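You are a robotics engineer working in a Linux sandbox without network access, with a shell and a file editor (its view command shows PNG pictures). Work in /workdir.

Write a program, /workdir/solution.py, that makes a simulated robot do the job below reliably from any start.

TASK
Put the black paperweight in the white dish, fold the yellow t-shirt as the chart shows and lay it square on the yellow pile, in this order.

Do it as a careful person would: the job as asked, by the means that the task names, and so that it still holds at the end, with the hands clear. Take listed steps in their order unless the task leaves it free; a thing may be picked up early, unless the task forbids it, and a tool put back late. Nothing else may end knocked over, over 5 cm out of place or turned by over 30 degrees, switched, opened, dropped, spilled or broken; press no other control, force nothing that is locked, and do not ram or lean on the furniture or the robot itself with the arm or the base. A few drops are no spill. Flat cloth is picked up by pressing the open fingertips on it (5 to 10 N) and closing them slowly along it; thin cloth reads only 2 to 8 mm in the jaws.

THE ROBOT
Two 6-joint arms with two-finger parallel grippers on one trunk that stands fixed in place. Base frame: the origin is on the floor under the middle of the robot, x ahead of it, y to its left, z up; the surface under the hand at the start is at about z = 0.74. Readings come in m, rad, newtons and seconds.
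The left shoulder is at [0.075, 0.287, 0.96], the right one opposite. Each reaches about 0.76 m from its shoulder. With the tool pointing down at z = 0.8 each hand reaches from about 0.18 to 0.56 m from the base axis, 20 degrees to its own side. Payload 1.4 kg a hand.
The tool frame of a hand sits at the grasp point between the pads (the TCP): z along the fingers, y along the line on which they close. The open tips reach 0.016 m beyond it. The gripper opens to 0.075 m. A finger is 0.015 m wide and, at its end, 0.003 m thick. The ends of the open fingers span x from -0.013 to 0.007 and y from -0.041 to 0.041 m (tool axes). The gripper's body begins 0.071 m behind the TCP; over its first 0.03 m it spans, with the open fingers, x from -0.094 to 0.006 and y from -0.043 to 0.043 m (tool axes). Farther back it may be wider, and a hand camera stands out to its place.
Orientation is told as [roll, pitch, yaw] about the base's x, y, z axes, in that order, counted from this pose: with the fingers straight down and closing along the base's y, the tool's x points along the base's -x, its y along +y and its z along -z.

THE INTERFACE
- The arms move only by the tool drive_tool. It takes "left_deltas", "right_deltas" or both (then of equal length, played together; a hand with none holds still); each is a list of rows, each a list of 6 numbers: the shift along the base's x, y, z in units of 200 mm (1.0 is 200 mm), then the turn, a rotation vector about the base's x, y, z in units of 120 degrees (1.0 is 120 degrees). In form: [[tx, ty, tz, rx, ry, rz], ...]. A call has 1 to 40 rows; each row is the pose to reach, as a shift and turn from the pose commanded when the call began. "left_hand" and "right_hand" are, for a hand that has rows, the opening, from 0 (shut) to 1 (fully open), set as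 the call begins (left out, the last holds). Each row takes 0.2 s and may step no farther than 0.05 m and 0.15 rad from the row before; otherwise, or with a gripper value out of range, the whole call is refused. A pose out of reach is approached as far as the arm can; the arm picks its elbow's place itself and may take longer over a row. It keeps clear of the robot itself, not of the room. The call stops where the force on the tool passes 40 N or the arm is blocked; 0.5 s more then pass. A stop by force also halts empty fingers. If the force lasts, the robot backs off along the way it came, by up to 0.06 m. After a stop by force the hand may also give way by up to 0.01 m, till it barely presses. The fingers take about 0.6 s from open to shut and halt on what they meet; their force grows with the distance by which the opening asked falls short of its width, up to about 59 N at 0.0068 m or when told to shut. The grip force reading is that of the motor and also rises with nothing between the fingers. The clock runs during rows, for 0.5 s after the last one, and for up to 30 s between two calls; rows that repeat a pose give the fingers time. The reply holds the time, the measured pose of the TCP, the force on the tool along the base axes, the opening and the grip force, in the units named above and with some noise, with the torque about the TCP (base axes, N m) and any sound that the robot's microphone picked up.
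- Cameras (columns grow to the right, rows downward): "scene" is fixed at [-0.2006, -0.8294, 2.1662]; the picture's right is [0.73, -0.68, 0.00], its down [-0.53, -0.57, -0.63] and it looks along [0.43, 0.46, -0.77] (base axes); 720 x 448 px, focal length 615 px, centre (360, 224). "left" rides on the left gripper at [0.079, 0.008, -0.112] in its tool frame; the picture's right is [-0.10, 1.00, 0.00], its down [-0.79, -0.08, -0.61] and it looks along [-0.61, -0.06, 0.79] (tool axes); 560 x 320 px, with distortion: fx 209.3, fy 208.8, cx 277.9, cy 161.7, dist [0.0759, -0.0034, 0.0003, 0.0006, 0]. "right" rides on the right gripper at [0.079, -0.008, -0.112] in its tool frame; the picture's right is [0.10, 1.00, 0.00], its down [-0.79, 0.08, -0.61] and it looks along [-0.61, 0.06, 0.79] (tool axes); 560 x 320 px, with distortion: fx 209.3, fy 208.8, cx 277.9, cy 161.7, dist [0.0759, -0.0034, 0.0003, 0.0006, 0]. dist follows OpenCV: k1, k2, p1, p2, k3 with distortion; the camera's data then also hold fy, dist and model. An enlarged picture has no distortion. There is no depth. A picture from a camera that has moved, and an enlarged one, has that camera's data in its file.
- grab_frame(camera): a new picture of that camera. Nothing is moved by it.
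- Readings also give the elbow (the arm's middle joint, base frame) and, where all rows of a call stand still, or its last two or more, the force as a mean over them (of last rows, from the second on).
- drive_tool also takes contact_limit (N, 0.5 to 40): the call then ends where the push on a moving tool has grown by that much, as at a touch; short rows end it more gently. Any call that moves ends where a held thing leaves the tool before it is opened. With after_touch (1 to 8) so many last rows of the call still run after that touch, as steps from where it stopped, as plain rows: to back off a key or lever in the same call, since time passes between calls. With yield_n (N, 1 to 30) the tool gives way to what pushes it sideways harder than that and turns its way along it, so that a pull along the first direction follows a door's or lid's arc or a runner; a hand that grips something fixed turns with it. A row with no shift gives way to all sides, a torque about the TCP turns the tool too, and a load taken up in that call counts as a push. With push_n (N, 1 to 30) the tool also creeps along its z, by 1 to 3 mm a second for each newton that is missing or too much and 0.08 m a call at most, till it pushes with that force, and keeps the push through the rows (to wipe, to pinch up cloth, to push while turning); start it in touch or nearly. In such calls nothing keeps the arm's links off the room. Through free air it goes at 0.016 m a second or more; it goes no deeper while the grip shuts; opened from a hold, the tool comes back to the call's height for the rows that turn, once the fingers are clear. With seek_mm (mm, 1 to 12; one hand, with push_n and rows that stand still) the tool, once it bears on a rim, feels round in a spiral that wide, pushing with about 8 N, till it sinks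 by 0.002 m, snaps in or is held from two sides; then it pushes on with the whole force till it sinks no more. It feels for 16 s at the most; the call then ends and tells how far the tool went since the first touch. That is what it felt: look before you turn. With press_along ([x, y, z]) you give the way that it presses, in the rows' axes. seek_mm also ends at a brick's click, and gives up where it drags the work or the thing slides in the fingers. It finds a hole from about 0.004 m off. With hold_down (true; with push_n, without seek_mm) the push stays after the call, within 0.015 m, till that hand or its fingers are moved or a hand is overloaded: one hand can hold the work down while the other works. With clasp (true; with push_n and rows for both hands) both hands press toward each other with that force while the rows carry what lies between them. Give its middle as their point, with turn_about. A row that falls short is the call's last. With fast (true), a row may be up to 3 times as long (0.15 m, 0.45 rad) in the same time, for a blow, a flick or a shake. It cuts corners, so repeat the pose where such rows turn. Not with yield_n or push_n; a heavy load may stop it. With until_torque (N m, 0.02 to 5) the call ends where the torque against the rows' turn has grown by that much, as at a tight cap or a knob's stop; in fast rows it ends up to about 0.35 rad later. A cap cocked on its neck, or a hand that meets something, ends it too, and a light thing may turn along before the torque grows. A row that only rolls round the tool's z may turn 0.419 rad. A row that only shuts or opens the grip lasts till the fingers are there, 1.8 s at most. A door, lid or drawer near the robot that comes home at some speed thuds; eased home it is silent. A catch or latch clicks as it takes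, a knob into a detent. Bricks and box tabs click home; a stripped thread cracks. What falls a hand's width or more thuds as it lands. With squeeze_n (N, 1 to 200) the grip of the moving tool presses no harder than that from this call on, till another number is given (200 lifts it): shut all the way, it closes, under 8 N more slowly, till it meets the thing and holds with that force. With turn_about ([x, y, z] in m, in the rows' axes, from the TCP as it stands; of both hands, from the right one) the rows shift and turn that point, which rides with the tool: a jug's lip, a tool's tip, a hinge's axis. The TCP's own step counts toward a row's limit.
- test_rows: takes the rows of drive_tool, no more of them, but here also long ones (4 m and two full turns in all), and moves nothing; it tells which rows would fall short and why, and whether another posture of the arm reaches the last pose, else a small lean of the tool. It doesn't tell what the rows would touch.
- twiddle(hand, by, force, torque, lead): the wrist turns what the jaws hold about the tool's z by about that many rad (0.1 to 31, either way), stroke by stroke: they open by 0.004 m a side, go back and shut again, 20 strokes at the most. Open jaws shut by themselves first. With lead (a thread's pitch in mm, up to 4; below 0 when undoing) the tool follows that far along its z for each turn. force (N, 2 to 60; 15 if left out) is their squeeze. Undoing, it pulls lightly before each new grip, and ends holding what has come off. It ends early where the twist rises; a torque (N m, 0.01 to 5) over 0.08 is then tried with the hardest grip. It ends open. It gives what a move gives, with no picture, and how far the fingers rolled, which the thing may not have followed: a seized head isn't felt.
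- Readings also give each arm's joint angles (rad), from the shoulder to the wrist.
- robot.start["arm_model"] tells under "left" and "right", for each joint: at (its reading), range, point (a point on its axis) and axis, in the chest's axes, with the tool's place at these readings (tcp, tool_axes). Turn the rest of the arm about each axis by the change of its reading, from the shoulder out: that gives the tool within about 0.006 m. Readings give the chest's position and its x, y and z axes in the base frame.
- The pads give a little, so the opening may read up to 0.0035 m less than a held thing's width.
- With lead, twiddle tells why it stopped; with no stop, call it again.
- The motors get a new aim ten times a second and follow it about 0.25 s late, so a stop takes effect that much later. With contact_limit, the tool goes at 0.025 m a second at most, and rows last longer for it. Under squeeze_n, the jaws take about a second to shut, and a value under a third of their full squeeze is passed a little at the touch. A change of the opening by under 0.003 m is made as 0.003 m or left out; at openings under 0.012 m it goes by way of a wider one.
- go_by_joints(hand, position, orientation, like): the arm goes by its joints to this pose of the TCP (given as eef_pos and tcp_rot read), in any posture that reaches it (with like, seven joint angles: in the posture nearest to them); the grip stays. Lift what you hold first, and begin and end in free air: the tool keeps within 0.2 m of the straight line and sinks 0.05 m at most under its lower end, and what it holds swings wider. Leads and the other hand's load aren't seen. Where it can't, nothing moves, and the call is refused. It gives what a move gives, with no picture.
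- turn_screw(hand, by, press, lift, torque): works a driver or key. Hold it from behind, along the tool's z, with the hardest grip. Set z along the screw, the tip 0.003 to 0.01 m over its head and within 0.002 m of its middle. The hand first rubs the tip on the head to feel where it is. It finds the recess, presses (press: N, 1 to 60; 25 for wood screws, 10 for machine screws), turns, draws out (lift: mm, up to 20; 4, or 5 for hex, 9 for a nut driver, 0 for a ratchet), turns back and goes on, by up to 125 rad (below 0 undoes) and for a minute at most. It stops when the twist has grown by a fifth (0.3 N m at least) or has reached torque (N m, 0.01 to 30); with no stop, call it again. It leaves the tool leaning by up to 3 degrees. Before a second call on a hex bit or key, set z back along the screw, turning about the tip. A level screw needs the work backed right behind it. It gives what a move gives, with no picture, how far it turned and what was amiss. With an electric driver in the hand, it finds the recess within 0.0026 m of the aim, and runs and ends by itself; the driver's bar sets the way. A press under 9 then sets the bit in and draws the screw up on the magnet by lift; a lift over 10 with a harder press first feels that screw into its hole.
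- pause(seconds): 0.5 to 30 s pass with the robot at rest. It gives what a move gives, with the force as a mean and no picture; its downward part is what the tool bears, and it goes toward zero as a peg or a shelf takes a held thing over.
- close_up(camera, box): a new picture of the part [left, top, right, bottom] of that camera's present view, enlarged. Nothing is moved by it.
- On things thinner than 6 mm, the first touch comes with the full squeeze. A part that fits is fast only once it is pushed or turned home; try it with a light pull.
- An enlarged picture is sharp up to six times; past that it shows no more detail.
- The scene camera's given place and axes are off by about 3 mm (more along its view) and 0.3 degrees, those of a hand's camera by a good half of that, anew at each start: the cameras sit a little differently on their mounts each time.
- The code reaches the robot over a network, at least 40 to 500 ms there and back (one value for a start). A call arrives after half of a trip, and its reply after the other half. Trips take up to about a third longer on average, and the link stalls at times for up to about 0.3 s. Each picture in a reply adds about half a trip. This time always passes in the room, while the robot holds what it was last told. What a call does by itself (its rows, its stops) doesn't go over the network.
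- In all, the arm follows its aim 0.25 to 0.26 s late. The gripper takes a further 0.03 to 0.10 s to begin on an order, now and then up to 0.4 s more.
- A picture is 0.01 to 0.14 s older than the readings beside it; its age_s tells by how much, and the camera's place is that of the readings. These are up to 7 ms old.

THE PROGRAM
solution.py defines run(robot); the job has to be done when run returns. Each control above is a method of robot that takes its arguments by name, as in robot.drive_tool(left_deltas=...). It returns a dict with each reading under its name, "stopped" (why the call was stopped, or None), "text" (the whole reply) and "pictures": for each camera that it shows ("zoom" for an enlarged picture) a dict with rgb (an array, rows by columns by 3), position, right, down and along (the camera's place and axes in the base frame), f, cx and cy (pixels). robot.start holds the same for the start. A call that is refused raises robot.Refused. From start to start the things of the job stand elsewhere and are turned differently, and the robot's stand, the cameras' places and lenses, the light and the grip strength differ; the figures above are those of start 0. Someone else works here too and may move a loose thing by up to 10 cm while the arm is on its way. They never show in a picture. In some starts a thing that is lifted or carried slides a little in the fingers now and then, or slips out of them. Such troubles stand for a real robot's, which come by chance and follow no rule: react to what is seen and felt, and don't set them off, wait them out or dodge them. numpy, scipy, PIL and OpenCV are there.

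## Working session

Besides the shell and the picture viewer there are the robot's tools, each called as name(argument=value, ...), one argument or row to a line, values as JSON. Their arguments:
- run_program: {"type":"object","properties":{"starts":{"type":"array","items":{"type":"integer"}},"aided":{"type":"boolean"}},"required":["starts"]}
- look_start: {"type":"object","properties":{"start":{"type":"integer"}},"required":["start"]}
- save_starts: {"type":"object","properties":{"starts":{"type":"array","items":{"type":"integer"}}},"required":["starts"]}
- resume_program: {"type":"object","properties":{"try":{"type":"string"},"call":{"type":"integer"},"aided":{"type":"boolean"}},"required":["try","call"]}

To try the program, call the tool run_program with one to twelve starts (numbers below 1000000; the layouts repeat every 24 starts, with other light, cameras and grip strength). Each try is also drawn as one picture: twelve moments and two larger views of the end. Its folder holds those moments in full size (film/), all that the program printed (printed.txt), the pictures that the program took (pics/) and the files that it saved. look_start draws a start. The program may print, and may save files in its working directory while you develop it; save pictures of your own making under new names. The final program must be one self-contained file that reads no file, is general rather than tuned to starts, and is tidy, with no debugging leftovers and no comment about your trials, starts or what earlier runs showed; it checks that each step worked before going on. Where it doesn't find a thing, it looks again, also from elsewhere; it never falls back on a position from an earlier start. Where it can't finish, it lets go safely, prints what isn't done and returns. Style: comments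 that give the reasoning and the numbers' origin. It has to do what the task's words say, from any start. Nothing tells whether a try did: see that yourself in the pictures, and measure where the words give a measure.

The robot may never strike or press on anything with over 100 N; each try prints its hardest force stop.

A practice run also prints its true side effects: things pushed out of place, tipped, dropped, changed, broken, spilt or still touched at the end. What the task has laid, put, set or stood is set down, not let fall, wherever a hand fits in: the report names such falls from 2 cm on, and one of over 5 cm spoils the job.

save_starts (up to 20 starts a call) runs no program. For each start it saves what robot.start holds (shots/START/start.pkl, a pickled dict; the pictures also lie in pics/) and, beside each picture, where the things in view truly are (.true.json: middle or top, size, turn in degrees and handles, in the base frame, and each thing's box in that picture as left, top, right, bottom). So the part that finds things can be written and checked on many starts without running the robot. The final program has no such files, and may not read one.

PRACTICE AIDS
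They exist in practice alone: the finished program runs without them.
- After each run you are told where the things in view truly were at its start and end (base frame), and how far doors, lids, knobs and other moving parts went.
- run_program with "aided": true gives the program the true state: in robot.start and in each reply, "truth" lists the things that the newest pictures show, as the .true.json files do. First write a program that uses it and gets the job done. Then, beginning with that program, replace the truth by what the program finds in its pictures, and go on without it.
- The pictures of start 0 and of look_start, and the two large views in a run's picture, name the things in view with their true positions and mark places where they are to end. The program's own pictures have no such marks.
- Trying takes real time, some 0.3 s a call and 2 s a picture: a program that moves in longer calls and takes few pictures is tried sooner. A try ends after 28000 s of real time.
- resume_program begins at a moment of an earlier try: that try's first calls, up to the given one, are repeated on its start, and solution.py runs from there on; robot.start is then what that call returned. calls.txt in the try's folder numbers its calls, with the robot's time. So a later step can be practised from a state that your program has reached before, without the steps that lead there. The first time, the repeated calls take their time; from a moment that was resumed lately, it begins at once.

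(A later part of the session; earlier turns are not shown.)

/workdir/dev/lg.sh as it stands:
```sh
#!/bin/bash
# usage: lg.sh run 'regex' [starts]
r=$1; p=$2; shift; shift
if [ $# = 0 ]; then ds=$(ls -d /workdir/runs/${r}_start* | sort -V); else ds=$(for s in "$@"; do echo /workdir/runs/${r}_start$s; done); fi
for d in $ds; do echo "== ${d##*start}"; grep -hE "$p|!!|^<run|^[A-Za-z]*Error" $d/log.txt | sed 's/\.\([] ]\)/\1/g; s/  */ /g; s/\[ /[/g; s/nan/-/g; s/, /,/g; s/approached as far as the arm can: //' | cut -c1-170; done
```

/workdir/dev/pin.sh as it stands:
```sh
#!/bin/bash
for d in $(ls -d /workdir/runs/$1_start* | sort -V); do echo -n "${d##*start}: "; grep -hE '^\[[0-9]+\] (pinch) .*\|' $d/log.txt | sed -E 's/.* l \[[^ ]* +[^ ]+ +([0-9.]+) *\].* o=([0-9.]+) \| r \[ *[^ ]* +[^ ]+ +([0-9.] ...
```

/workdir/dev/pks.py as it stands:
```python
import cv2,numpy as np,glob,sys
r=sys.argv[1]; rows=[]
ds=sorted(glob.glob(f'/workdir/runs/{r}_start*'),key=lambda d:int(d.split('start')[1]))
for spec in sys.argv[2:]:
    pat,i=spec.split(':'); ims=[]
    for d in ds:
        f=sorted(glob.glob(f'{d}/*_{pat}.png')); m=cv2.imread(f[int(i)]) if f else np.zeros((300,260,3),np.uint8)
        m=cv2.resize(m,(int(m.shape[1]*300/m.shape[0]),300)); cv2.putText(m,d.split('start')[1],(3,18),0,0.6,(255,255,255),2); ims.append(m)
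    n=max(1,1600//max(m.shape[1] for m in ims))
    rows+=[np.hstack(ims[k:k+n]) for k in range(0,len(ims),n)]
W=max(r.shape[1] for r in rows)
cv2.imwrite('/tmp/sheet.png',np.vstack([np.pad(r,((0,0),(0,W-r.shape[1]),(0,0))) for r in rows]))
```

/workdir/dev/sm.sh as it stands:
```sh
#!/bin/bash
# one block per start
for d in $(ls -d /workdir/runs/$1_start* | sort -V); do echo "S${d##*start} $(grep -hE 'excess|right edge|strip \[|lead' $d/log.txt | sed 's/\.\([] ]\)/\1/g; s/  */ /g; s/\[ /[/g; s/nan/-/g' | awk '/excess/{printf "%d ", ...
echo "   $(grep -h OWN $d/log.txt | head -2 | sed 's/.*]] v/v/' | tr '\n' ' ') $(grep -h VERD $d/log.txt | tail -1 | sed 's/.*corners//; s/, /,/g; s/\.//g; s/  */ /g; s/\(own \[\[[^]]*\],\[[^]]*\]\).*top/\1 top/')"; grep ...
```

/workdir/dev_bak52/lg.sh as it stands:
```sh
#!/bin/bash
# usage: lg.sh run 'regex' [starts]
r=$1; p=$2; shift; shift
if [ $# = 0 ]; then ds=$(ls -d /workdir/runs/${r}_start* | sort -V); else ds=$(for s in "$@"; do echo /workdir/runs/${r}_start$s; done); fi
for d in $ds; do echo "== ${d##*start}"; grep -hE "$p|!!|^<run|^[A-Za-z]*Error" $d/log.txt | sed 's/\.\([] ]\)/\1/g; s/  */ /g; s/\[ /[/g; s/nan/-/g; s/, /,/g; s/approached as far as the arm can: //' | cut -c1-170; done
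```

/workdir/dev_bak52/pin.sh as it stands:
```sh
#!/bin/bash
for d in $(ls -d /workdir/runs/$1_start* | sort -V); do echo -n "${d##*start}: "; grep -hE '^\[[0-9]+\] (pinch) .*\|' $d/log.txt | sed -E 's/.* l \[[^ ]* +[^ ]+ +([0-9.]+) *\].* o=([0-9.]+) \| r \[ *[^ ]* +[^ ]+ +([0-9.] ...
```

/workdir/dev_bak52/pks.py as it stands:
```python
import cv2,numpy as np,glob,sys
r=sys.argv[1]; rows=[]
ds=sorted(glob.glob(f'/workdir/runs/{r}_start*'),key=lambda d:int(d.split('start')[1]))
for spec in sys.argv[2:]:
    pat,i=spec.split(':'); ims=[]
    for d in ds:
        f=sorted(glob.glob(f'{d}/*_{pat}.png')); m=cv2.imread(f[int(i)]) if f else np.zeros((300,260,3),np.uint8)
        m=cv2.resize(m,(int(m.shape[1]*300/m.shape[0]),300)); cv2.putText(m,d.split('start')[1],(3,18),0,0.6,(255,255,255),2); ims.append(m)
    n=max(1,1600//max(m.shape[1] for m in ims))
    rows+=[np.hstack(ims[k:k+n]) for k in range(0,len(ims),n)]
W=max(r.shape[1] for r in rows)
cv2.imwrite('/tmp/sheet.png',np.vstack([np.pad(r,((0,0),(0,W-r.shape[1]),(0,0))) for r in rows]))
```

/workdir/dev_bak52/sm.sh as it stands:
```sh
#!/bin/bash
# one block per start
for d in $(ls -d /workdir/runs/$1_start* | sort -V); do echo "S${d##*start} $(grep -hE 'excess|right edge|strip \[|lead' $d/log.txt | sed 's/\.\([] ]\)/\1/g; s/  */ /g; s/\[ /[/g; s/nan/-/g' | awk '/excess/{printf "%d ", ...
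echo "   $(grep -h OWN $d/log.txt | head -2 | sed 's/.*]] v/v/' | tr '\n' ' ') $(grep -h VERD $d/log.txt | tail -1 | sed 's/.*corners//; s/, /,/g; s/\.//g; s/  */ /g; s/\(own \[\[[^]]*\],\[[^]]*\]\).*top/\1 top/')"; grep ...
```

run_program(
  starts=[72,73,74,75,76,77,78,79,80,81,82,83],
  aided=true,
)

```text
start 72: the program ran to its end; ended at 329 s after 156 calls; force stops 0; side effects: none; picture: runs/054_start72/film.png
truly, at the start (base frame, m): black paperweight middle [0.394, -0.251, 0.794], turned -94.0 degrees; tee dish top [0.63, -0.291, 0.744], turned -110.0 degrees; yellow t-shirt middle [0.498, 0.137, 0.742], its own corners (two of the hem, then the upper outer ends) [[0.277, -0.042, 0.742], [0.257, 0.29, 0.742], [0.598, 0.396, 0.743], [0.627, -0.108, 0.743]], the middle of its top edge [0.701, 0.149, 0.742], 100% lying open; folded yellow t-shirt middle [0.411, -0.255, 0.771], turned -92.0 degrees; folded yellow t-shirt middle [0.41, -0.254, 0.75], turned -95.0 degrees; white dish middle [0.63, -0.291, 0.748], turned -110.0 degrees
truly, at the end (base frame, m): black paperweight middle [0.626, -0.293, 0.756], turned -100.0 degrees; tee dish top [0.63, -0.291, 0.744], turned -110.0 degrees; yellow t-shirt middle [0.396, -0.256, 0.795], its own corners (two of the hem, then the upper outer ends) [[0.485, -0.193, 0.792], [0.474, -0.304, 0.789], [0.444, -0.222, 0.786], [0.44, -0.309, 0.803]], the middle of its top edge [0.512, -0.272, 0.783], 28% lying open; folded yellow t-shirt middle [0.411, -0.255, 0.771], turned -92.0 degrees; folded yellow t-shirt middle [0.41, -0.254, 0.75], turned -95.0 degrees; white dish middle [0.63, -0.291, 0.748], turned -110.0 degrees; tote lid middle [0.545, -0.725, 0.886], turned 180.0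 degrees
The paperweight is in the dish, and the shirt lies folded on the pile.

start 73: the program ran to its end; ended at 341 s after 148 calls; force stops 0; side effects: none; picture: runs/054_start73/film.png
truly, at the start (base frame, m): black paperweight middle [0.3, -0.251, 0.794], turned -91.0 degrees; tee dish top [0.535, -0.192, 0.744], turned -72.0 degrees; yellow t-shirt middle [0.426, 0.14, 0.742], its own corners (two of the hem, then the upper outer ends) [[0.195, -0.027, 0.742], [0.195, 0.306, 0.742], [0.541, 0.392, 0.743], [0.541, -0.113, 0.743]], the middle of its top edge [0.629, 0.14, 0.742], 100% lying open; folded yellow t-shirt middle [0.318, -0.255, 0.771], turned -90.0 degrees; folded yellow t-shirt middle [0.316, -0.252, 0.75], turned -92.0 degrees; white dish middle [0.535, -0.192, 0.748], turned -72.0 degrees; folding chart middle [0.723, -0.218, 0.873], turned -89.0 degrees
truly, at the end (base frame, m): black paperweight middle [0.531, -0.193, 0.756], turned -89.0 degrees; tee dish top [0.535, -0.192, 0.744], turned -72.0 degrees; yellow t-shirt middle [0.303, -0.249, 0.797], its own corners (two of the hem, then the upper outer ends) [[0.362, -0.198, 0.791], [0.375, -0.306, 0.798], [0.336, -0.192, 0.805], [0.351, -0.291, 0.802]], the middle of its top edge [0.418, -0.25, 0.783], 27% lying open; folded yellow t-shirt middle [0.318, -0.255, 0.771], turned -90.0 degrees; folded yellow t-shirt middle [0.316, -0.252, 0.75], turned -92.0 degrees; cup divider middle [0.299, 0.58, 0.778], turned -90.0 degrees; cup divider middle [0.339, 0.58, 0.778], turned -90.0 degrees; divider block middle [0.3, 0.58, 0.75], turned -90.0 degrees; blank panel middle [0.46, 0.64, 0.818], turned -90.0 degrees; white dish middle [0.535, -0.192, 0.748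], turned -72.0 degrees; panel rest middle [0.46, 0.64, 0.757], turned -90.0 degrees; split cup middle [0.3, 0.695, 0.764], turned -98.0 degrees; tote lid middle [0.445, -0.725, 0.886], turned 180.0 degrees
The paperweight is in the dish, and the shirt lies folded on the pile.

start 74: the program ran to its end; ended at 304 s after 150 calls; force stops 0; side effects: none; picture: runs/054_start74/film.png
truly, at the start (base frame, m): black paperweight middle [0.296, -0.272, 0.794], turned -87.0 degrees; tee dish top [0.536, -0.19, 0.744], turned -103.0 degrees; yellow t-shirt middle [0.41, 0.156, 0.742], its own corners (two of the hem, then the upper outer ends) [[0.175, -0.005, 0.742], [0.183, 0.328, 0.742], [0.531, 0.405, 0.743], [0.519, -0.099, 0.743]], the middle of its top edge [0.613, 0.151, 0.742], 100% lying open; folded yellow t-shirt middle [0.314, -0.274, 0.771], turned -86.0 degrees; folded yellow t-shirt middle [0.315, -0.269, 0.75], turned -89.0 degrees; white dish middle [0.536, -0.19, 0.748], turned -103.0 degrees; folding chart middle [0.718, -0.233, 0.873], turned -87.0 degrees
truly, at the end (base frame, m): black paperweight middle [0.53, -0.19, 0.756], turned -81.0 degrees; tee dish top [0.536, -0.19, 0.744], turned -103.0 degrees; yellow t-shirt middle [0.292, -0.283, 0.797], its own corners (two of the hem, then the upper outer ends) [[0.364, -0.194, 0.789], [0.366, -0.339, 0.783], [0.339, -0.23, 0.792], [0.348, -0.299, 0.794]], the middle of its top edge [0.408, -0.302, 0.783], 28% lying open; folded yellow t-shirt middle [0.313, -0.274, 0.771], turned -86.0 degrees; folded yellow t-shirt middle [0.314, -0.268, 0.75], turned -88.0 degrees; white dish middle [0.536, -0.19, 0.748], turned -103.0 degrees; tote lid middle [0.445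, -0.725, 0.886], turned 180.0 degrees; folding chart middle [0.718, -0.233, 0.873], turned -87.0 degrees
The paperweight is in the dish, and the shirt lies folded on the pile.

start 75: the program ran to its end; ended at 329 s after 156 calls; force stops 0; side effects: none; picture: runs/054_start75/film.png
truly, at the start (base frame, m): black paperweight middle [0.343, -0.277, 0.794], turned -95.0 degrees; tee dish top [0.623, -0.18, 0.744], turned -86.0 degrees; yellow t-shirt middle [0.441, 0.171, 0.742], its own corners (two of the hem, then the upper outer ends) [[0.206, 0.01, 0.742], [0.214, 0.342, 0.742], [0.562, 0.42, 0.743], [0.55, -0.084, 0.743]], the middle of its top edge [0.644, 0.166, 0.742], 100% lying open; folded yellow t-shirt middle [0.36, -0.282, 0.771], turned -94.0 degrees; folded yellow t-shirt middle [0.359, -0.282, 0.75], turned -96.0 degrees; white dish middle [0.623, -0.18, 0.748], turned -86.0 degrees
truly, at the end (base frame, m): black paperweight middle [0.621, -0.18, 0.756], turned -87.0 degrees; tee dish top [0.623, -0.18, 0.744], turned -86.0 degrees; yellow t-shirt middle [0.349, -0.278, 0.795], its own corners (two of the hem, then the upper outer ends) [[0.423, -0.233, 0.786], [0.418, -0.369, 0.798], [0.398, -0.214, 0.803], [0.403, -0.33, 0.802]], the middle of its top edge [0.469, -0.289, 0.783], 29% lying open; folded yellow t-shirt middle [0.36, -0.282, 0.771], turned -93.0 degrees; folded yellow t-shirt middle [0.358, -0.282, 0.75], turned -96.0 degrees; cup divider middle [0.309, 0.58, 0.778], turned -90.0 degrees; cup divider middle [0.349, 0.58, 0.778], turned -90.0 degrees; cup divider middle [0.389, 0.58, 0.778], turned -90.0 degrees; divider block middle [0.35, 0.58, 0.75], turned -90.0 degrees; split cup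 middle [0.35, 0.695, 0.764], turned -98.0 degrees; panel rest middle [0.51, 0.64, 0.757], turned -90.0 degrees; white dish middle [0.623, -0.18, 0.748], turned -86.0 degrees; tote lid middle [0.495, -0.725, 0.886], turned 180.0 degrees
The paperweight is in the dish, and the shirt lies folded on the pile.

start 76: the program ran to its end; ended at 288 s after 141 calls; force stops 0; side effects: none; picture: runs/054_start76/film.png
truly, at the start (base frame, m): black paperweight middle [0.335, -0.295, 0.794], turned -90.0 degrees; tee dish top [0.564, -0.333, 0.744], turned -71.0 degrees; yellow t-shirt middle [0.447, 0.089, 0.742], its own corners (two of the hem, then the upper outer ends) [[0.217, -0.08, 0.742], [0.214, 0.253, 0.742], [0.56, 0.342, 0.743], [0.564, -0.163, 0.743]], the middle of its top edge [0.65, 0.091, 0.742], 100% lying open; folded yellow t-shirt middle [0.353, -0.298, 0.771], turned -89.0 degrees; folded yellow t-shirt middle [0.352, -0.295, 0.75], turned -91.0 degrees; white dish middle [0.564, -0.333, 0.748], turned -71.0 degrees
truly, at the end (base frame, m): black paperweight middle [0.558, -0.332, 0.756], turned -93.0 degrees; tee dish top [0.564, -0.333, 0.744], turned -71.0 degrees; yellow t-shirt middle [0.344, -0.302, 0.797], its own corners (two of the hem, then the upper outer ends) [[0.42, -0.241, 0.784], [0.408, -0.351, 0.783], [0.386, -0.248, 0.798], [0.377, -0.338, 0.809]], the middle of its top edge [0.467, -0.305, 0.782], 27% lying open; folded yellow t-shirt middle [0.353, -0.298, 0.771], turned -89.0 degrees; folded yellow t-shirt middle [0.352, -0.295, 0.75], turned -91.0 degrees; blank panel middle [0.51, 0.59, 0.818], turned -90.0 degrees; white dish middle [0.564, -0.333, 0.748], turned -71.0 degrees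; split cup middle [0.35, 0.645, 0.764], turned -98.0 degrees; panel rest middle [0.51, 0.59, 0.757], turned -90.0 degrees
The paperweight is in the dish, and the shirt lies folded on the pile.

start 77: the program ran to its end; ended at 273 s after 139 calls; force stops 0; side effects: none; picture: runs/054_start77/film.png
truly, at the start (base frame, m): black paperweight middle [0.389, -0.257, 0.794], turned -89.0 degrees; tee dish top [0.652, -0.187, 0.744], turned -100.0 degrees; yellow t-shirt middle [0.512, 0.146, 0.742], its own corners (two of the hem, then the upper outer ends) [[0.28, -0.02, 0.742], [0.281, 0.313, 0.742], [0.628, 0.398, 0.743], [0.626, -0.107, 0.743]], the middle of its top edge [0.715, 0.145, 0.742], 100% lying open; folded yellow t-shirt middle [0.407, -0.259, 0.771], turned -88.0 degrees; folded yellow t-shirt middle [0.405, -0.255, 0.75], turned -90.0 degrees
truly, at the end (base frame, m): black paperweight middle [0.651, -0.187, 0.756], turned -87.0 degrees; tee dish top [0.652, -0.186, 0.744], turned -100.0 degrees; yellow t-shirt middle [0.395, -0.259, 0.794], its own corners (two of the hem, then the upper outer ends) [[0.479, -0.201, 0.786], [0.463, -0.32, 0.798], [0.449, -0.205, 0.793], [0.437, -0.294, 0.797]], the middle of its top edge [0.518, -0.255, 0.783], 29% lying open; folded yellow t-shirt middle [0.407, -0.259, 0.771], turned -88.0 degrees; folded yellow t-shirt middle [0.405, -0.255, 0.75], turned -90.0 degrees; divider block middle [0.4, 0.58, 0.75], turned -90.0 degrees; blank panel middle [0.56, 0.64, 0.818], turned -90.0 degrees; white dish middle [0.652, -0.186, 0.748], turned -100.0 degrees; tote lid middle [0.545, -0.725, 0.886], turned 180.0 degrees
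The paperweight is in the dish, and the shirt lies folded on the pile.

start 78: the program ran to its end; ended at 384 s after 161 calls; force stops 0; side effects: none; picture: runs/054_start78/film.png
truly, at the start (base frame, m): black paperweight middle [0.339, -0.265, 0.794], turned -93.0 degrees; tee dish top [0.595, -0.228, 0.744], turned -75.0 degrees; yellow t-shirt middle [0.451, 0.155, 0.742], its own corners (two of the hem, then the upper outer ends) [[0.226, -0.019, 0.742], [0.214, 0.313, 0.742], [0.557, 0.411, 0.743], [0.575, -0.093, 0.743]], the middle of its top edge [0.654, 0.162, 0.742], 100% lying open; folded yellow t-shirt middle [0.357, -0.269, 0.771], turned -92.0 degrees; folded yellow t-shirt middle [0.355, -0.268, 0.75], turned -94.0 degrees; white dish middle [0.595, -0.228, 0.748], turned -75.0 degrees; folding chart middle [0.795, -0.184, 0.873], turned -89.0 degrees
truly, at the end (base frame, m): black paperweight middle [0.589, -0.23, 0.756], turned -92.0 degrees; tee dish top [0.595, -0.228, 0.744], turned -75.0 degrees; yellow t-shirt middle [0.347, -0.268, 0.797], its own corners (two of the hem, then the upper outer ends) [[0.43, -0.225, 0.789], [0.408, -0.321, 0.792], [0.385, -0.202, 0.798], [0.39, -0.314, 0.805]], the middle of its top edge [0.468, -0.28, 0.783], 28% lying open; folded yellow t-shirt middle [0.357, -0.269, 0.771], turned -92.0 degrees; folded yellow t-shirt middle [0.355, -0.268, 0.75], turned -94.0 degrees; white dish middle [0.595, -0.228, 0.748], turned -75.0 degrees; tote lid middle [0.495, -0.725, 0.886], turned 180.0 degrees
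The paperweight is in the dish, and the shirt lies folded on the pile.

start 79: the program ran to its end; ended at 273 s after 139 calls; force stops 0; side effects: none; picture: runs/054_start79/film.png
truly, at the start (base frame, m): black paperweight middle [0.301, -0.292, 0.794], turned -91.0 degrees; tee dish top [0.532, -0.391, 0.744], turned -77.0 degrees; yellow t-shirt middle [0.406, 0.029, 0.742], its own corners (two of the hem, then the upper outer ends) [[0.179, -0.143, 0.742], [0.17, 0.189, 0.742], [0.514, 0.284, 0.743], [0.527, -0.22, 0.743]], the middle of its top edge [0.609, 0.034, 0.742], 100% lying open; folded yellow t-shirt middle [0.319, -0.296, 0.771], turned -90.0 degrees; folded yellow t-shirt middle [0.317, -0.293, 0.75], turned -93.0 degrees; white dish middle [0.532, -0.391, 0.748], turned -77.0 degrees; folding chart middle [0.744, -0.29, 0.873], turned -92.0 degrees
truly, at the end (base frame, m): black paperweight middle [0.529, -0.393, 0.756], turned -103.0 degrees; tee dish top [0.532, -0.391, 0.744], turned -77.0 degrees; yellow t-shirt middle [0.306, -0.285, 0.792], its own corners (two of the hem, then the upper outer ends) [[0.376, -0.168, 0.756], [0.392, -0.359, 0.787], [0.354, -0.238, 0.787], [0.358, -0.328, 0.795]], the middle of its top edge [0.428, -0.293, 0.783], 30% lying open; folded yellow t-shirt middle [0.319, -0.296, 0.771], turned -90.0 degrees; folded yellow t-shirt middle [0.317, -0.293, 0.75], turned -93.0 degrees; cup divider middle [0.299, 0.48, 0.778], turned -90.0 degrees; cup divider middle [0.339, 0.48, 0.778], turned -90.0 degrees; cup divider middle [0.259, 0.48, 0.778], turned -90.0 degrees; divider block middle [0.3, 0.48, 0.75], turned -90.0 degrees; blank panel middle [0.46, 0.54, 0.818], turned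 -90.0 degrees; split cup middle [0.3, 0.595, 0.764], turned -98.0 degrees; panel rest middle [0.46, 0.54, 0.757], turned -90.0 degrees; white dish middle [0.532, -0.391, 0.748], turned -77.0 degrees
The paperweight is in the dish, and the shirt lies folded on the pile.

start 80: the program ran to its end; ended at 302 s after 156 calls; force stops 0; side effects: none; picture: runs/054_start80/film.png
truly, at the start (base frame, m): black paperweight middle [0.397, -0.286, 0.794], turned -86.0 degrees; tee dish top [0.638, -0.271, 0.744], turned -68.0 degrees; yellow t-shirt middle [0.498, 0.121, 0.742], its own corners (two of the hem, then the upper outer ends) [[0.262, -0.039, 0.742], [0.271, 0.294, 0.742], [0.62, 0.37, 0.743], [0.606, -0.135, 0.743]], the middle of its top edge [0.701, 0.115, 0.742], 100% lying open; folded yellow t-shirt middle [0.415, -0.287, 0.771], turned -84.0 degrees; folded yellow t-shirt middle [0.416, -0.281, 0.75], turned -87.0 degrees; white dish middle [0.638, -0.271, 0.748], turned -68.0 degrees
truly, at the end (base frame, m): black paperweight middle [0.634, -0.272, 0.756], turned -84.0 degrees; tee dish top [0.638, -0.271, 0.744], turned -68.0 degrees; yellow t-shirt middle [0.409, -0.281, 0.795], its own corners (two of the hem, then the upper outer ends) [[0.486, -0.205, 0.791], [0.487, -0.324, 0.789], [0.469, -0.256, 0.788], [0.462, -0.321, 0.803]], the middle of its top edge [0.523, -0.27, 0.783], 27% lying open; folded yellow t-shirt middle [0.415, -0.287, 0.771], turned -84.0 degrees; folded yellow t-shirt middle [0.416, -0.281, 0.75], turned -87.0 degrees; white dish middle [0.638, -0.271, 0.748], turned -68.0 degrees
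The paperweight is in the dish, and the shirt lies folded on the pile.

start 81: the program ran to its end; ended at 288 s after 137 calls; force stops 0; side effects: none; picture: runs/054_start81/film.png
truly, at the start (base frame, m): black paperweight middle [0.338, -0.316, 0.794], turned -94.0 degrees; tee dish top [0.555, -0.308, 0.744], turned -91.0 degrees; yellow t-shirt middle [0.476, 0.14, 0.742], its own corners (two of the hem, then the upper outer ends) [[0.245, -0.027, 0.742], [0.245, 0.306, 0.742], [0.591, 0.392, 0.743], [0.591, -0.113, 0.743]], the middle of its top edge [0.679, 0.14, 0.742], 100% lying open; folded yellow t-shirt middle [0.355, -0.321, 0.771], turned -93.0 degrees; folded yellow t-shirt middle [0.354, -0.32, 0.75], turned -95.0 degrees; white dish middle [0.555, -0.308, 0.748], turned -91.0 degrees
truly, at the end (base frame, m): black paperweight middle [0.546, -0.31, 0.756], turned -92.0 degrees; tee dish top [0.555, -0.308, 0.744], turned -91.0 degrees; yellow t-shirt middle [0.353, -0.317, 0.795], its own corners (two of the hem, then the upper outer ends) [[0.443, -0.262, 0.787], [0.422, -0.387, 0.789], [0.391, -0.249, 0.796], [0.397, -0.328, 0.792]], the middle of its top edge [0.472, -0.32, 0.779], 28% lying open; folded yellow t-shirt middle [0.355, -0.321, 0.771], turned -93.0 degrees; folded yellow t-shirt middle [0.353, -0.32, 0.75], turned -95.0 degrees; cup divider middle [0.309, 0.58, 0.778], turned -90.0 degrees; cup divider middle [0.349, 0.58, 0.778], turned -90.0 degrees; cup divider middle [0.389, 0.58, 0.778], turned -90.0 degrees; divider block middle [0.35, 0.58, 0.75], turned -90.0 degrees; white dish middle [0.555, -0.308, 0.748], turned -91.0 degrees; blank panel middle [0.51, 0.64, 0.818], turned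 -90.0 degrees; split cup middle [0.35, 0.695, 0.764], turned -98.0 degrees; panel rest middle [0.51, 0.64, 0.757], turned -90.0 degrees; tote lid middle [0.494, -0.726, 0.886], turned -180.0 degrees
The paperweight is in the dish, and the shirt lies folded on the pile.

start 82: the program ran to its end; ended at 292 s after 149 calls; force stops 0; side effects: none; picture: runs/054_start82/film.png
truly, at the start (base frame, m): black paperweight middle [0.354, -0.293, 0.794], turned -90.0 degrees; tee dish top [0.611, -0.333, 0.744], turned -77.0 degrees; yellow t-shirt middle [0.445, 0.088, 0.742], its own corners (two of the hem, then the upper outer ends) [[0.221, -0.088, 0.742], [0.207, 0.245, 0.742], [0.549, 0.345, 0.743], [0.57, -0.159, 0.743]], the middle of its top edge [0.648, 0.097, 0.742], 100% lying open; folded yellow t-shirt middle [0.372, -0.295, 0.771], turned -88.0 degrees; folded yellow t-shirt middle [0.37, -0.292, 0.75], turned -91.0 degrees; white dish middle [0.611, -0.333, 0.748], turned -77.0 degrees
truly, at the end (base frame, m): black paperweight middle [0.606, -0.333, 0.756], turned -95.0 degrees; tee dish top [0.611, -0.333, 0.744], turned -77.0 degrees; yellow t-shirt middle [0.366, -0.291, 0.797], its own corners (two of the hem, then the upper outer ends) [[0.451, -0.227, 0.785], [0.435, -0.341, 0.784], [0.399, -0.239, 0.8], [0.419, -0.283, 0.804]], the middle of its top edge [0.475, -0.294, 0.783], 26% lying open; folded yellow t-shirt middle [0.371, -0.296, 0.771], turned -88.0 degrees; folded yellow t-shirt middle [0.37, -0.292, 0.75], turned -91.0 degrees; cup divider middle [0.309, 0.53, 0.778], turned -90.0 degrees; cup divider middle [0.349, 0.53, 0.778], turned -90.0 degrees; cup divider middle [0.389, 0.53, 0.778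], turned -90.0 degrees; divider block middle [0.35, 0.53, 0.75], turned -90.0 degrees; blank panel middle [0.51, 0.59, 0.818], turned -90.0 degrees; split cup middle [0.35, 0.645, 0.764], turned -98.0 degrees; white dish middle [0.611, -0.333, 0.748], turned -77.0 degrees; panel rest middle [0.51, 0.59, 0.757], turned -90.0 degrees
The paperweight is in the dish, and the shirt lies folded on the pile.

start 83: the program ran to its end; ended at 286 s after 147 calls; force stops 0; side effects: none; picture: runs/054_start83/film.png
truly, at the start (base frame, m): black paperweight middle [0.298, -0.295, 0.794], turned -91.0 degrees; tee dish top [0.537, -0.248, 0.744], turned -86.0 degrees; yellow t-shirt middle [0.426, 0.14, 0.742], its own corners (two of the hem, then the upper outer ends) [[0.195, -0.027, 0.742], [0.195, 0.306, 0.742], [0.541, 0.392, 0.743], [0.541, -0.113, 0.743]], the middle of its top edge [0.629, 0.14, 0.742], 100% lying open; folded yellow t-shirt middle [0.316, -0.298, 0.771], turned -90.0 degrees; folded yellow t-shirt middle [0.314, -0.296, 0.75], turned -92.0 degrees; white dish middle [0.537, -0.248, 0.748], turned -86.0 degrees; folding chart middle [0.744, -0.171, 0.873], turned -90.0 degrees
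truly, at the end (base frame, m): black paperweight middle [0.534, -0.249, 0.756], turned -87.0 degrees; tee dish top [0.537, -0.248, 0.744], turned -86.0 degrees; yellow t-shirt middle [0.303, -0.301, 0.794], its own corners (two of the hem, then the upper outer ends) [[0.391, -0.246, 0.786], [0.391, -0.35, 0.789], [0.339, -0.232, 0.793], [0.343, -0.344, 0.804]], the middle of its top edge [0.42, -0.307, 0.783], 27% lying open; folded yellow t-shirt middle [0.316, -0.298, 0.771], turned -90.0 degrees; folded yellow t-shirt middle [0.314, -0.296, 0.75], turned -92.0 degrees; white dish middle [0.537, -0.248, 0.748], turned -86.0 degrees; tote lid middle [0.445, -0.725, 0.886], turned 180.0 degrees
The paperweight is in the dish, and the shirt lies folded on the pile.
```

```bash
cd /workdir && dev/pin.sh 054 && python3 /tmp/pre.py 054 && dev/sm.sh 054 && python3 dev/pks.py 054 pk:-1 pile:-1
```

```text
72: z 45 49 o 4.8 4.6 ; z 52 49 o 6.7 5.7 ; z 5 49 o 6.2 6.0 ;  [[-106,-84],[96,-95],[96,87],[-109,86]] neck [102 -13] own [[72,65],[65,-47] top 33 
73: z 47 49 o 3.8 4.8 ; z 51 48 o 6.6 6.9 ;  [[-106,-79],[94,-83],[94,96],[-111,91]] neck [100 5] own [[44,57],[57,-51] top 37 
   !![75] right hand out of reach, approached as far as the arm can: row 17 (row 17: the arm would meet the other arm; short by 0.004 m and 0.017 rad)
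74: z 46 51 o 4.8 4.6 ; z 53 49 o 6.5 6.7 ;  [[-111,-84],[85,-105],[97,66],[-118,67]] neck [ 93 -35] own [[56,76],[48,-69] top 39 
   !![79] right hand out of reach, approached as far as the arm can: row 17 (row 17: the arm would meet the other arm; short by 0.009 m and 0.052 rad)
75: z 48 47 o 3.7 4.0 ; z 51 48 o 8.3 5.7 ; z 52 48 o 6.5 5.7 ;  [[-107,-71],[102,-82],[97,97],[-110,87]] neck [109 -1] own [[60,52],[62,-84] top 36 
76: z 45 47 o 4.7 3.9 ; z 51 49 o 7.2 6.6 ;  [[-96,-85],[105,-88],[107,82],[-92,84]] neck [114 -9] own [[68,56],[54,-54] top 37 
77: z 47 49 o 4.8 4.8 ; z 52 49 o 6.4 6.2 ;  [[-109,-79],[103,-92],[102,90],[-103,89]] neck [111 0] own [[74,55],[54,-63] top 39 
78: z 48 48 o 4.6 4.3 ; z 52 49 o 4.8 6.7 ; z 53 48 o 4.3 6.7 ; z 52 48 o 5.7 6.2 ;  [[-105,-78],[102,-88],[108,84],[-107,81]] neck [111 -7] own [[71,47],[53,-50] top 39 
79: z 46 49 o 5.3 4.7 ; z 52 5 o 6.8 6.8 ;  [[-102,-76],[100,-88],[97,105],[-110,94]] neck [109 3] own [[57,128],[73,-63] top 33 
80: z 47 48 o 3.4 3.6 ; z 52 5 o 7.2 5.5 ; z 52 49 o 6.9 5.7 ;  [[-95,-75],[103,-84],[103,97],[-106,82]] neck [109 6] own [[79,74],[68,-44] top 36 
81: z 48 5 o 4.3 4.4 ; z 52 48 o 6.1 6.8 ;  [[-90,-85],[117,-75],[105,97],[-100,85]] neck [117 7] own [[85,64],[70,-62] top 34 
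82: z 45 48 o 4.8 4.5 ; z 52 49 o 7.5 6.6 ;  [[-102,-71],[101,-82],[106,89],[-97,80]] neck [104 -2] own [[82,66],[62,-47] top 37 
83: z 45 48 o 3.4 4.7 ; z 53 48 o 6.8 6.6 ;  [[-106,-86],[101,-90],[103,73],[-107,84]] neck [104 -9] own [[75,52],[75,-52] top 33 
054 72 neck [-197   -4] hem [[-187, 64], [-180, -54]] K [-199  -82    0  -84    2   89 -190   86] pin [-30  62] [-29 -56] 6.2 6.0 -> neck -10 204 hem 14.5
054 73 neck [-202    2] hem [[-189, 55], [-171, -60]] K [-196  -79   10  -81    3   95 -196   90] pin [-32  63] [-28 -59] 6.6 6.9 -> neck 0 204 hem 3.0
054 74 neck [-197  -16] hem [[-175, 48], [-170, -72]] K [-193  -88   13  -87    7   90 -191   82] pin [-28  62] [-22 -59] 6.5 6.7 -> neck -20 205 hem 12.5
054 75 neck [-202    4] hem [[-181, 67], [-181, -59]] K [-197  -76    1  -71    1   90 -195   93] pin [-30  62] [-30 -58] 6.5 5.7 -> neck -6 205 hem 0.0
054 76 neck [-198    2] hem [[-191, 46], [-171, -58]] K [-192  -88   11  -86    1   78 -191   93] pin [-32  62] [-27 -59] 7.2 6.6 -> neck 5 201 hem 4.5
054 77 neck [-203   -5] hem [[-187, 60], [-172, -70]] K [-196  -95   13  -87    1   89 -196   87] pin [-29  61] [-29 -60] 6.4 6.2 -> neck -2 208 hem -3.0
054 78 neck [-204    7] hem [[-182, 63], [-178, -51]] K [-200  -73    2  -74    0   85 -200   86] pin [-26  62] [-31 -59] 5.7 6.2 -> neck -1 211 hem 1.5
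054 79 neck [-197   -6] hem [[-193, 50], [-178, -62]] K [-191  -88   14  -82   -5   93 -189   93] pin [-27  63] [-29 -59] 6.8 6.8 -> neck -8 206 hem 9.0
054 80 neck [-194    0] hem [[-181, 50], [-175, -51]] K [-190  -82    7  -74    4   86 -191   82] pin [-27  61] [-22 -58] 6.9 5.7 -> neck 16 201 hem 15.5
054 81 neck [-200   -1] hem [[-187, 62], [-178, -56]] K [-203  -73    7  -86    8   88 -196   81] pin [-29  61] [-27 -59] 6.1 6.8 -> neck 2 207 hem 4.0
054 82 neck [-196  -10] hem [[-187, 43], [-176, -67]] K [-193  -91   10  -88    4   76 -190   79] pin [-26  60] [-29 -60] 7.5 6.6 -> neck -3 199 hem 2.0
054 83 neck [-199   -1] hem [[-184, 57], [-166, -63]] K [-197  -80    7  -91    7   85 -194   80] pin [-29  60] [-28 -60] 6.8 6.6 -> neck -4 203 hem 8.0
S72 22 14 11 3 | [99 95 92] | 12 13 8 1 | L[84 82 67] W[181 178 173] ld -1 nk 6
   v 94 -88 v 100 -85   [[-106,-84],[96,-95],[96,87],[-109,86]] neck [102 -13] own [[72,65],[65,-47] top 33
S73 29 9 10 -1 | [94 92 85] | 10 10 2 | L[85 82 82] W[179 177 171] ld -2 nk 6
   v 85 -78 v 89 -75   [[-106,-79],[94,-83],[94,96],[-111,91]] neck [100 5] own [[44,57],[57,-51] top 37
S74 32 10 9 7 2 | [91 92 95] | 21 1 | L[84 84 70] W[177 179 176] ld 1 nk 10
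   v 93 -87 v 91 -89   [[-111,-84],[85,-105],[97,66],[-118,67]] neck [ 93 -35] own [[56,76],[48,-69] top 39
S75 29 14 6 -3 | [85 83 87] | 13 1 | L[84 84 72] W[170 169 170] ld 0 nk 5
   v 82 -78 v 94 -74   [[-107,-71],[102,-82],[97,97],[-110,87]] neck [109 -1] own [[60,52],[62,-84] top 36
S76 3 | [91 87 94] | 12 11 0 | L[84 85 93] W[175 176 185] ld -1 nk 5
   v 82 -85 v 79 -83   [[-96,-85],[105,-88],[107,82],[-92,84]] neck [114 -9] own [[68,56],[54,-54] top 37
S77 24 21 12 -2 | [99 93 90] | 4 | L[86 83 85] W[- 179 181] ld -4 nk 3
   v 87 -89 v 92 -86   [[-109,-79],[103,-92],[102,90],[-103,89]] neck [111 0] own [[74,55],[54,-63] top 39
S78 10 0 | [91 86 81] | 2 | L[85 85 82] W[177 175 166] ld -2 nk 4
   v 75 -78 v 83 -79   [[-105,-78],[102,-88],[108,84],[-107,81]] neck [111 -7] own [[71,47],[53,-50] top 39
S79 11 1 | [94 85 98] | 2 | L[87 85 89] W[180 174 185] ld 1 nk 8
   v 106 -83 v 104 -89   [[-102,-76],[100,-88],[97,105],[-110,94]] neck [109 3] own [[57,128],[73,-63] top 33
S80 10 11 0 | [91 87 82] | 24 6 6 6 -8 | L[76 77 57] W[164 169 175] ld 0 nk 1
   v 90 -71 v 105 -72   [[-95,-75],[103,-84],[103,97],[-106,82]] neck [109 6] own [[79,74],[68,-44] top 36
S81 15 4 | [99 94 86] | 20 5 | L[86 84 78] W[185 178 166] ld -2 nk 4
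   v 80 -85 v 100 -79   [[-90,-85],[117,-75],[105,97],[-100,85]] neck [117 7] own [[85,64],[70,-62] top 34
S82 15 13 3 | [89 85 91] | 7 6 0 | L[83 84 86] W[172 171 173] ld 0 nk 5
   v 76 -90 v 87 -91   [[-102,-71],[101,-82],[106,89],[-97,80]] neck [104 -2] own [[82,66],[62,-47] top 37
S83 14 13 9 2 | [98 93 80] | 18 13 0 | L[85 84 88] W[184 177 169] ld -2 nk 3
   v 84 -88 v 82 -86   [[-106,-86],[101,-90],[103,73],[-107,84]] neck [104 -9] own [[75,52],[75,-52] top 33
```

View /tmp/sheet.png

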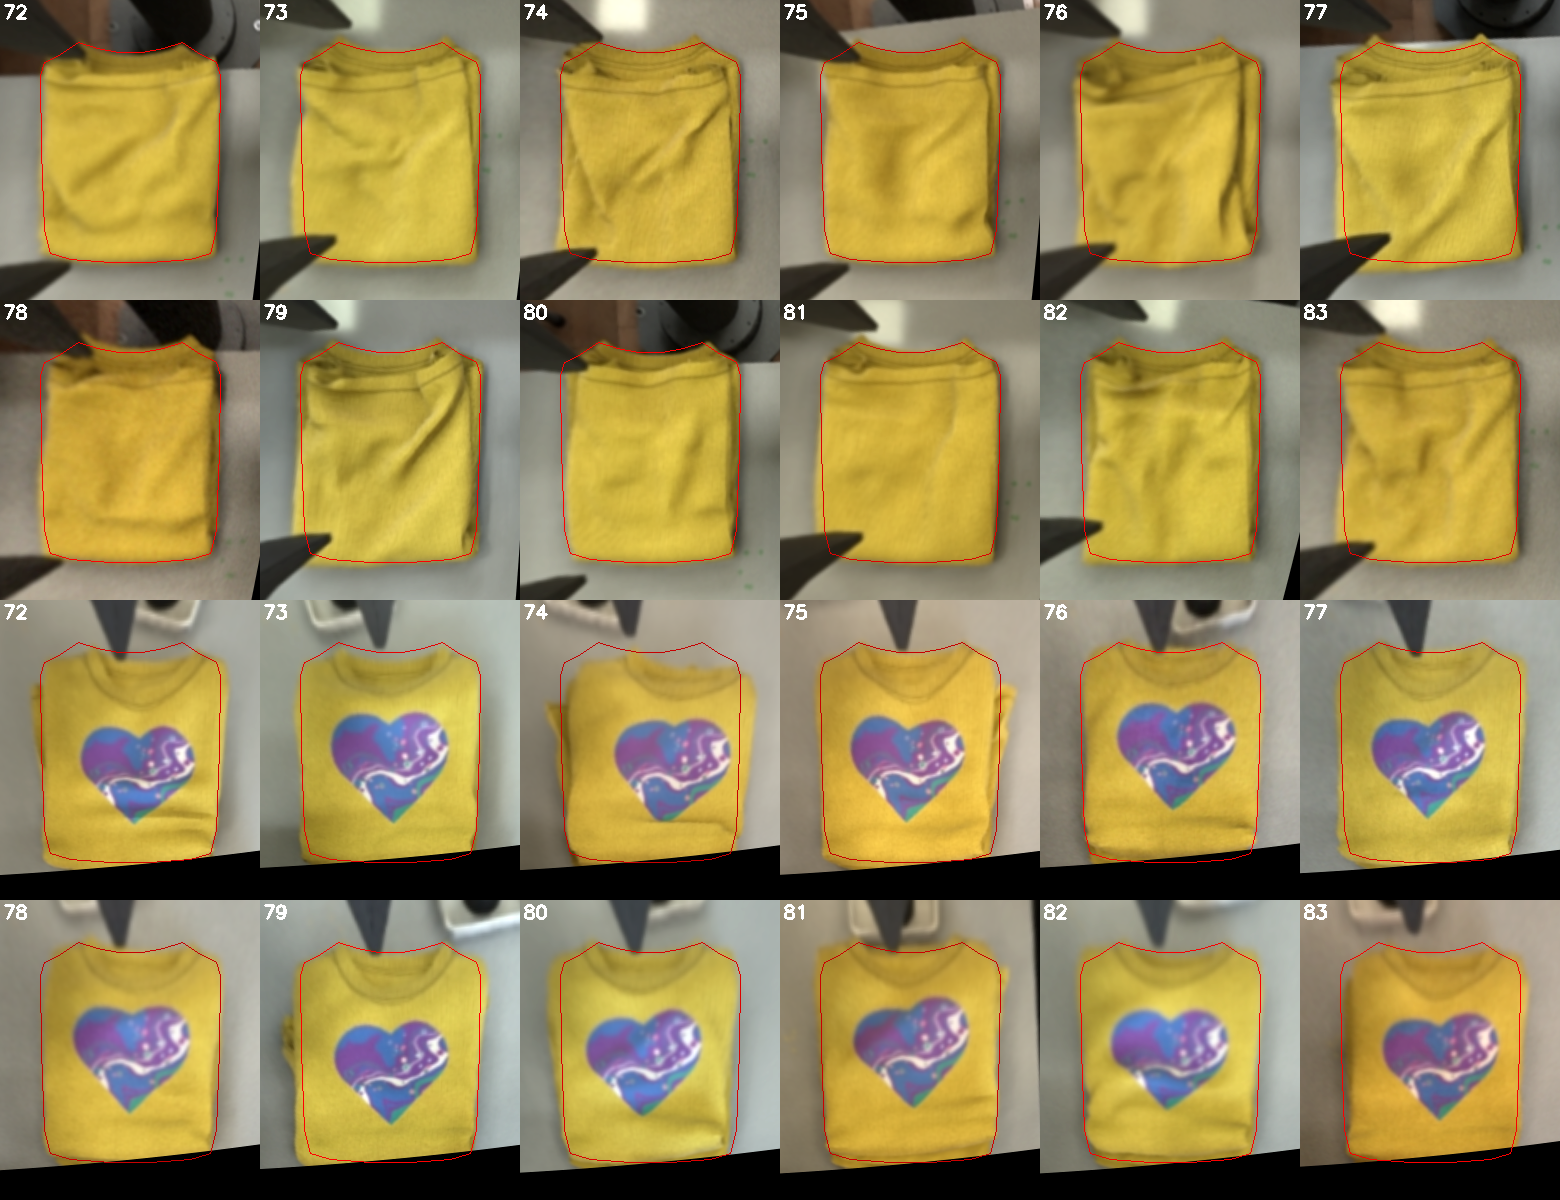

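```bash
cd /workdir && dev/lg.sh 054 'over \[|OWN|TS ' 74 75 79 76; python3 dev/pks.py 054 b:-1; ls runs/054_start79 | tr '\n' ' '; head -c 1500 dev/side5.py
```

```text
== 74
 !![79] right hand out of reach,row 17 (row 17: the arm would meet the other arm; short by 0.009 m and 0.052 rad)
 TS neck [0.69 0.123 0.742] own [[0.264,0.089],[0.275,0.23],[0.593,0.056],[0.607,0.122]] top 0.769
 TS neck [0.583 0.133 0.742] own [[0.55,0.073],[0.565,0.199],[0.487,0.068],[0.5,0.136]] top 0.79
OWN 256 [[-32,73,96],[-42,-48,83],[4,-20,51]] v 93 -87
OWN 252 [[2,61,75],[-22,-54,77],[24,-26,50]] v 91 -89
OWN 70 [[144,81,50],[133,-61,44],[177,-32,43]] v 84 -87
 over [-4 0 6 15 -11] [3 7 12 15 14] [1 5 - -11 -5 -8]
== 75
 TS neck [0.671 0.139 0.742] own [[0.245,0.104],[0.257,0.249],[0.576,0.074],[0.598,0.201]] top 0.771
 TS neck [0.579 0.148 0.742] own [[0.553,0.09],[0.556,0.222],[0.484,0.082],[0.508,0.213]] top 0.789
OWN 257 [[-40,61,89],[-38,-61,84],[18,-6,52]] v 82 -78
OWN 248 [[-21,68,76],[-30,-62,63],[23,5,44]] v 94 -74
OWN 69 [[143,55,48],[143,-82,58],[190,0,43]] v 99 -80
 over [1 2 3 7 7] [-7 -3 4 11 -5] [-1 3 2 5 2 7]
== 79
 TS neck [0.676 0.032 0.742] own [[0.257,-0.061],[0.251,0.084],[0.596,-0.037],[0.605,0.047]] top 0.768
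 TS neck [0.581 0.028 0.742] own [[0.574,-0.033],[0.558,0.087],[0.503,-0.042],[0.51,0.044]] top 0.783
OWN 255 [[-38,84,81],[-38,-66,84],[11,-8,49]] v 106 -83
OWN 252 [[-20,81,70],[-30,-67,78],[15,-4,48]] v 104 -89
OWN 71 [[136,123,17],[151,-67,49],[188,-2,43]] v 99 -93
 over [7 7 17 8 7] [-4 -3 -0 4 7] [-2 1 - 6 2 8]
== 76
 TS neck [0.674 0.081 0.742] own [[0.248,0.017],[0.255,0.147],[0.597,0.017],[0.591,0.113]] top 0.766
 TS neck [0.585 0.073 0.742] own [[0.574,0.024],[0.558,0.135],[0.504,0.014],[0.502,0.114]] top 0.785
OWN 257 [[-49,54,90],[-49,-45,87],[-7,5,56]] v 82 -85
OWN 252 [[-13,49,72],[-31,-46,76],[10,3,52]] v 79 -83
OWN 70 [[142,57,45],[129,-49,43],[184,-7,43]] v 93 -85
 over [-4 -2 -4 -2 -2] [-3 -0 0 3 -0] [-3 -3 -6 7 6 10]
002_left.pkl 003_right.pkl 005_left.pkl 006_right.pkl 008_left.pkl 009_right.pkl 011_left.pkl 012_right.pkl 015_right.pkl 017_right.pkl 019_right.pkl 021_right.pkl 028_right.pkl 035_right.pkl 037_right.pkl 040_left.pkl 043_right.pkl 051_left.pkl 051_w.png 053_left.pkl 053_w.png 059_left.pkl 061_a.png 061_left.pkl 064_left.pkl 072_right.pkl 072_w.png 078_b.png 078_left.pkl 082_b.png 082_left.pkl 085_left.pkl 086_right.pkl 094_left.pkl 095_right.pkl 097_left.pkl 098_right.pkl 105_left.pkl 105_pk.png 110_left.pkl 110_pk.png 113_right.pkl 130_laid.png 133_right.pkl 135_pile.png 135_pile2.png 135_right.pkl cal.json calls.txt film film.png log.txt pics printed.txt solution.py def whole_view(b,S,v=0.03):
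    p=S(0.21,v,0.2); p[0]=min(p[0],0.46)
    b.move({LEFT:b.stretched(LEFT,p,tool_axes(-90,-12))},opening=0.075,rest=1,speed=0.3); return b.look(LEFT)
def tstate(b,S,tag):
    t=b.tr['yellow t-shirt']; b.say('   T',tag,(S.local(np.array(t['own_corners']+[t['neck']]))*1e3).round().astype(int).tolist(),t['top_z'])
def profile(w,S,us=(0.02,0.06,0.1,0.15,0.2,0.25,0.3,0.35,0.4)):
    p,n,_=w.outline(TABLE+0.003,TABLE+0.006); L=S.local(p); N=S.local(S.origin+n); out=[]
    for sg in (1,-1):
        r=[]
        for u in us:
            k=(abs(L[:,0]-u)<0.01)&(sg*N[:,1]>0.7)&(sg*L[:,1]>0.03)&(sg*L[:,1]<0.16); r.append(np.median(L[k,1])*1e3 if k.any() else np.nan)
        out.append(r)
    return np.array(out)
def draw(b,name,w,S,sg=0): b.top(name,[w],S,marks=[[(0,0.091),(0.43,0.091),(0.43,-0.091),(0,-0.091)]],u=(-0.03,0.47),v=(-0.14+0.1*sg,0.14+0.1*sg))
def body_part(sg):
    return (lambda u,v:v>-0.06) if sg<0 else (lambda u,v:(abs(v)<0.075)&(u>0.4))
def fold_side(b,S,sg,P):
    S0=S
    c=take_seam(b,LEFT,S,sg,dict(P,fold=P['cfold']))
    b.move({LEFT:[c(t) for t in SS]},speed=0.12,tag='over'); release(b,LEFT,c,P)
    w=whole_view(b,S,0.03+0.04*(sg>0)); tstate(b,S0,'corner'); draw(b,'a',w,S,0.5*sg)
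    C,n=refit(FLAT_SHIRT,S,[w],lambda u,v:(sg*v<0.075)&(v>-0.075)&(u>0.38)); neck=C(0.434,0)
    b.say('collar',(S.local(neck)-[0.434,0])*1e3,round(C.yaw-S.yaw,1),round(n,2))
    B=Frame(*(S.origin+S.v*S.local(neck)[1]*P['follow'])[:2],S.yaw)
    p=S(*vec(0.2
```

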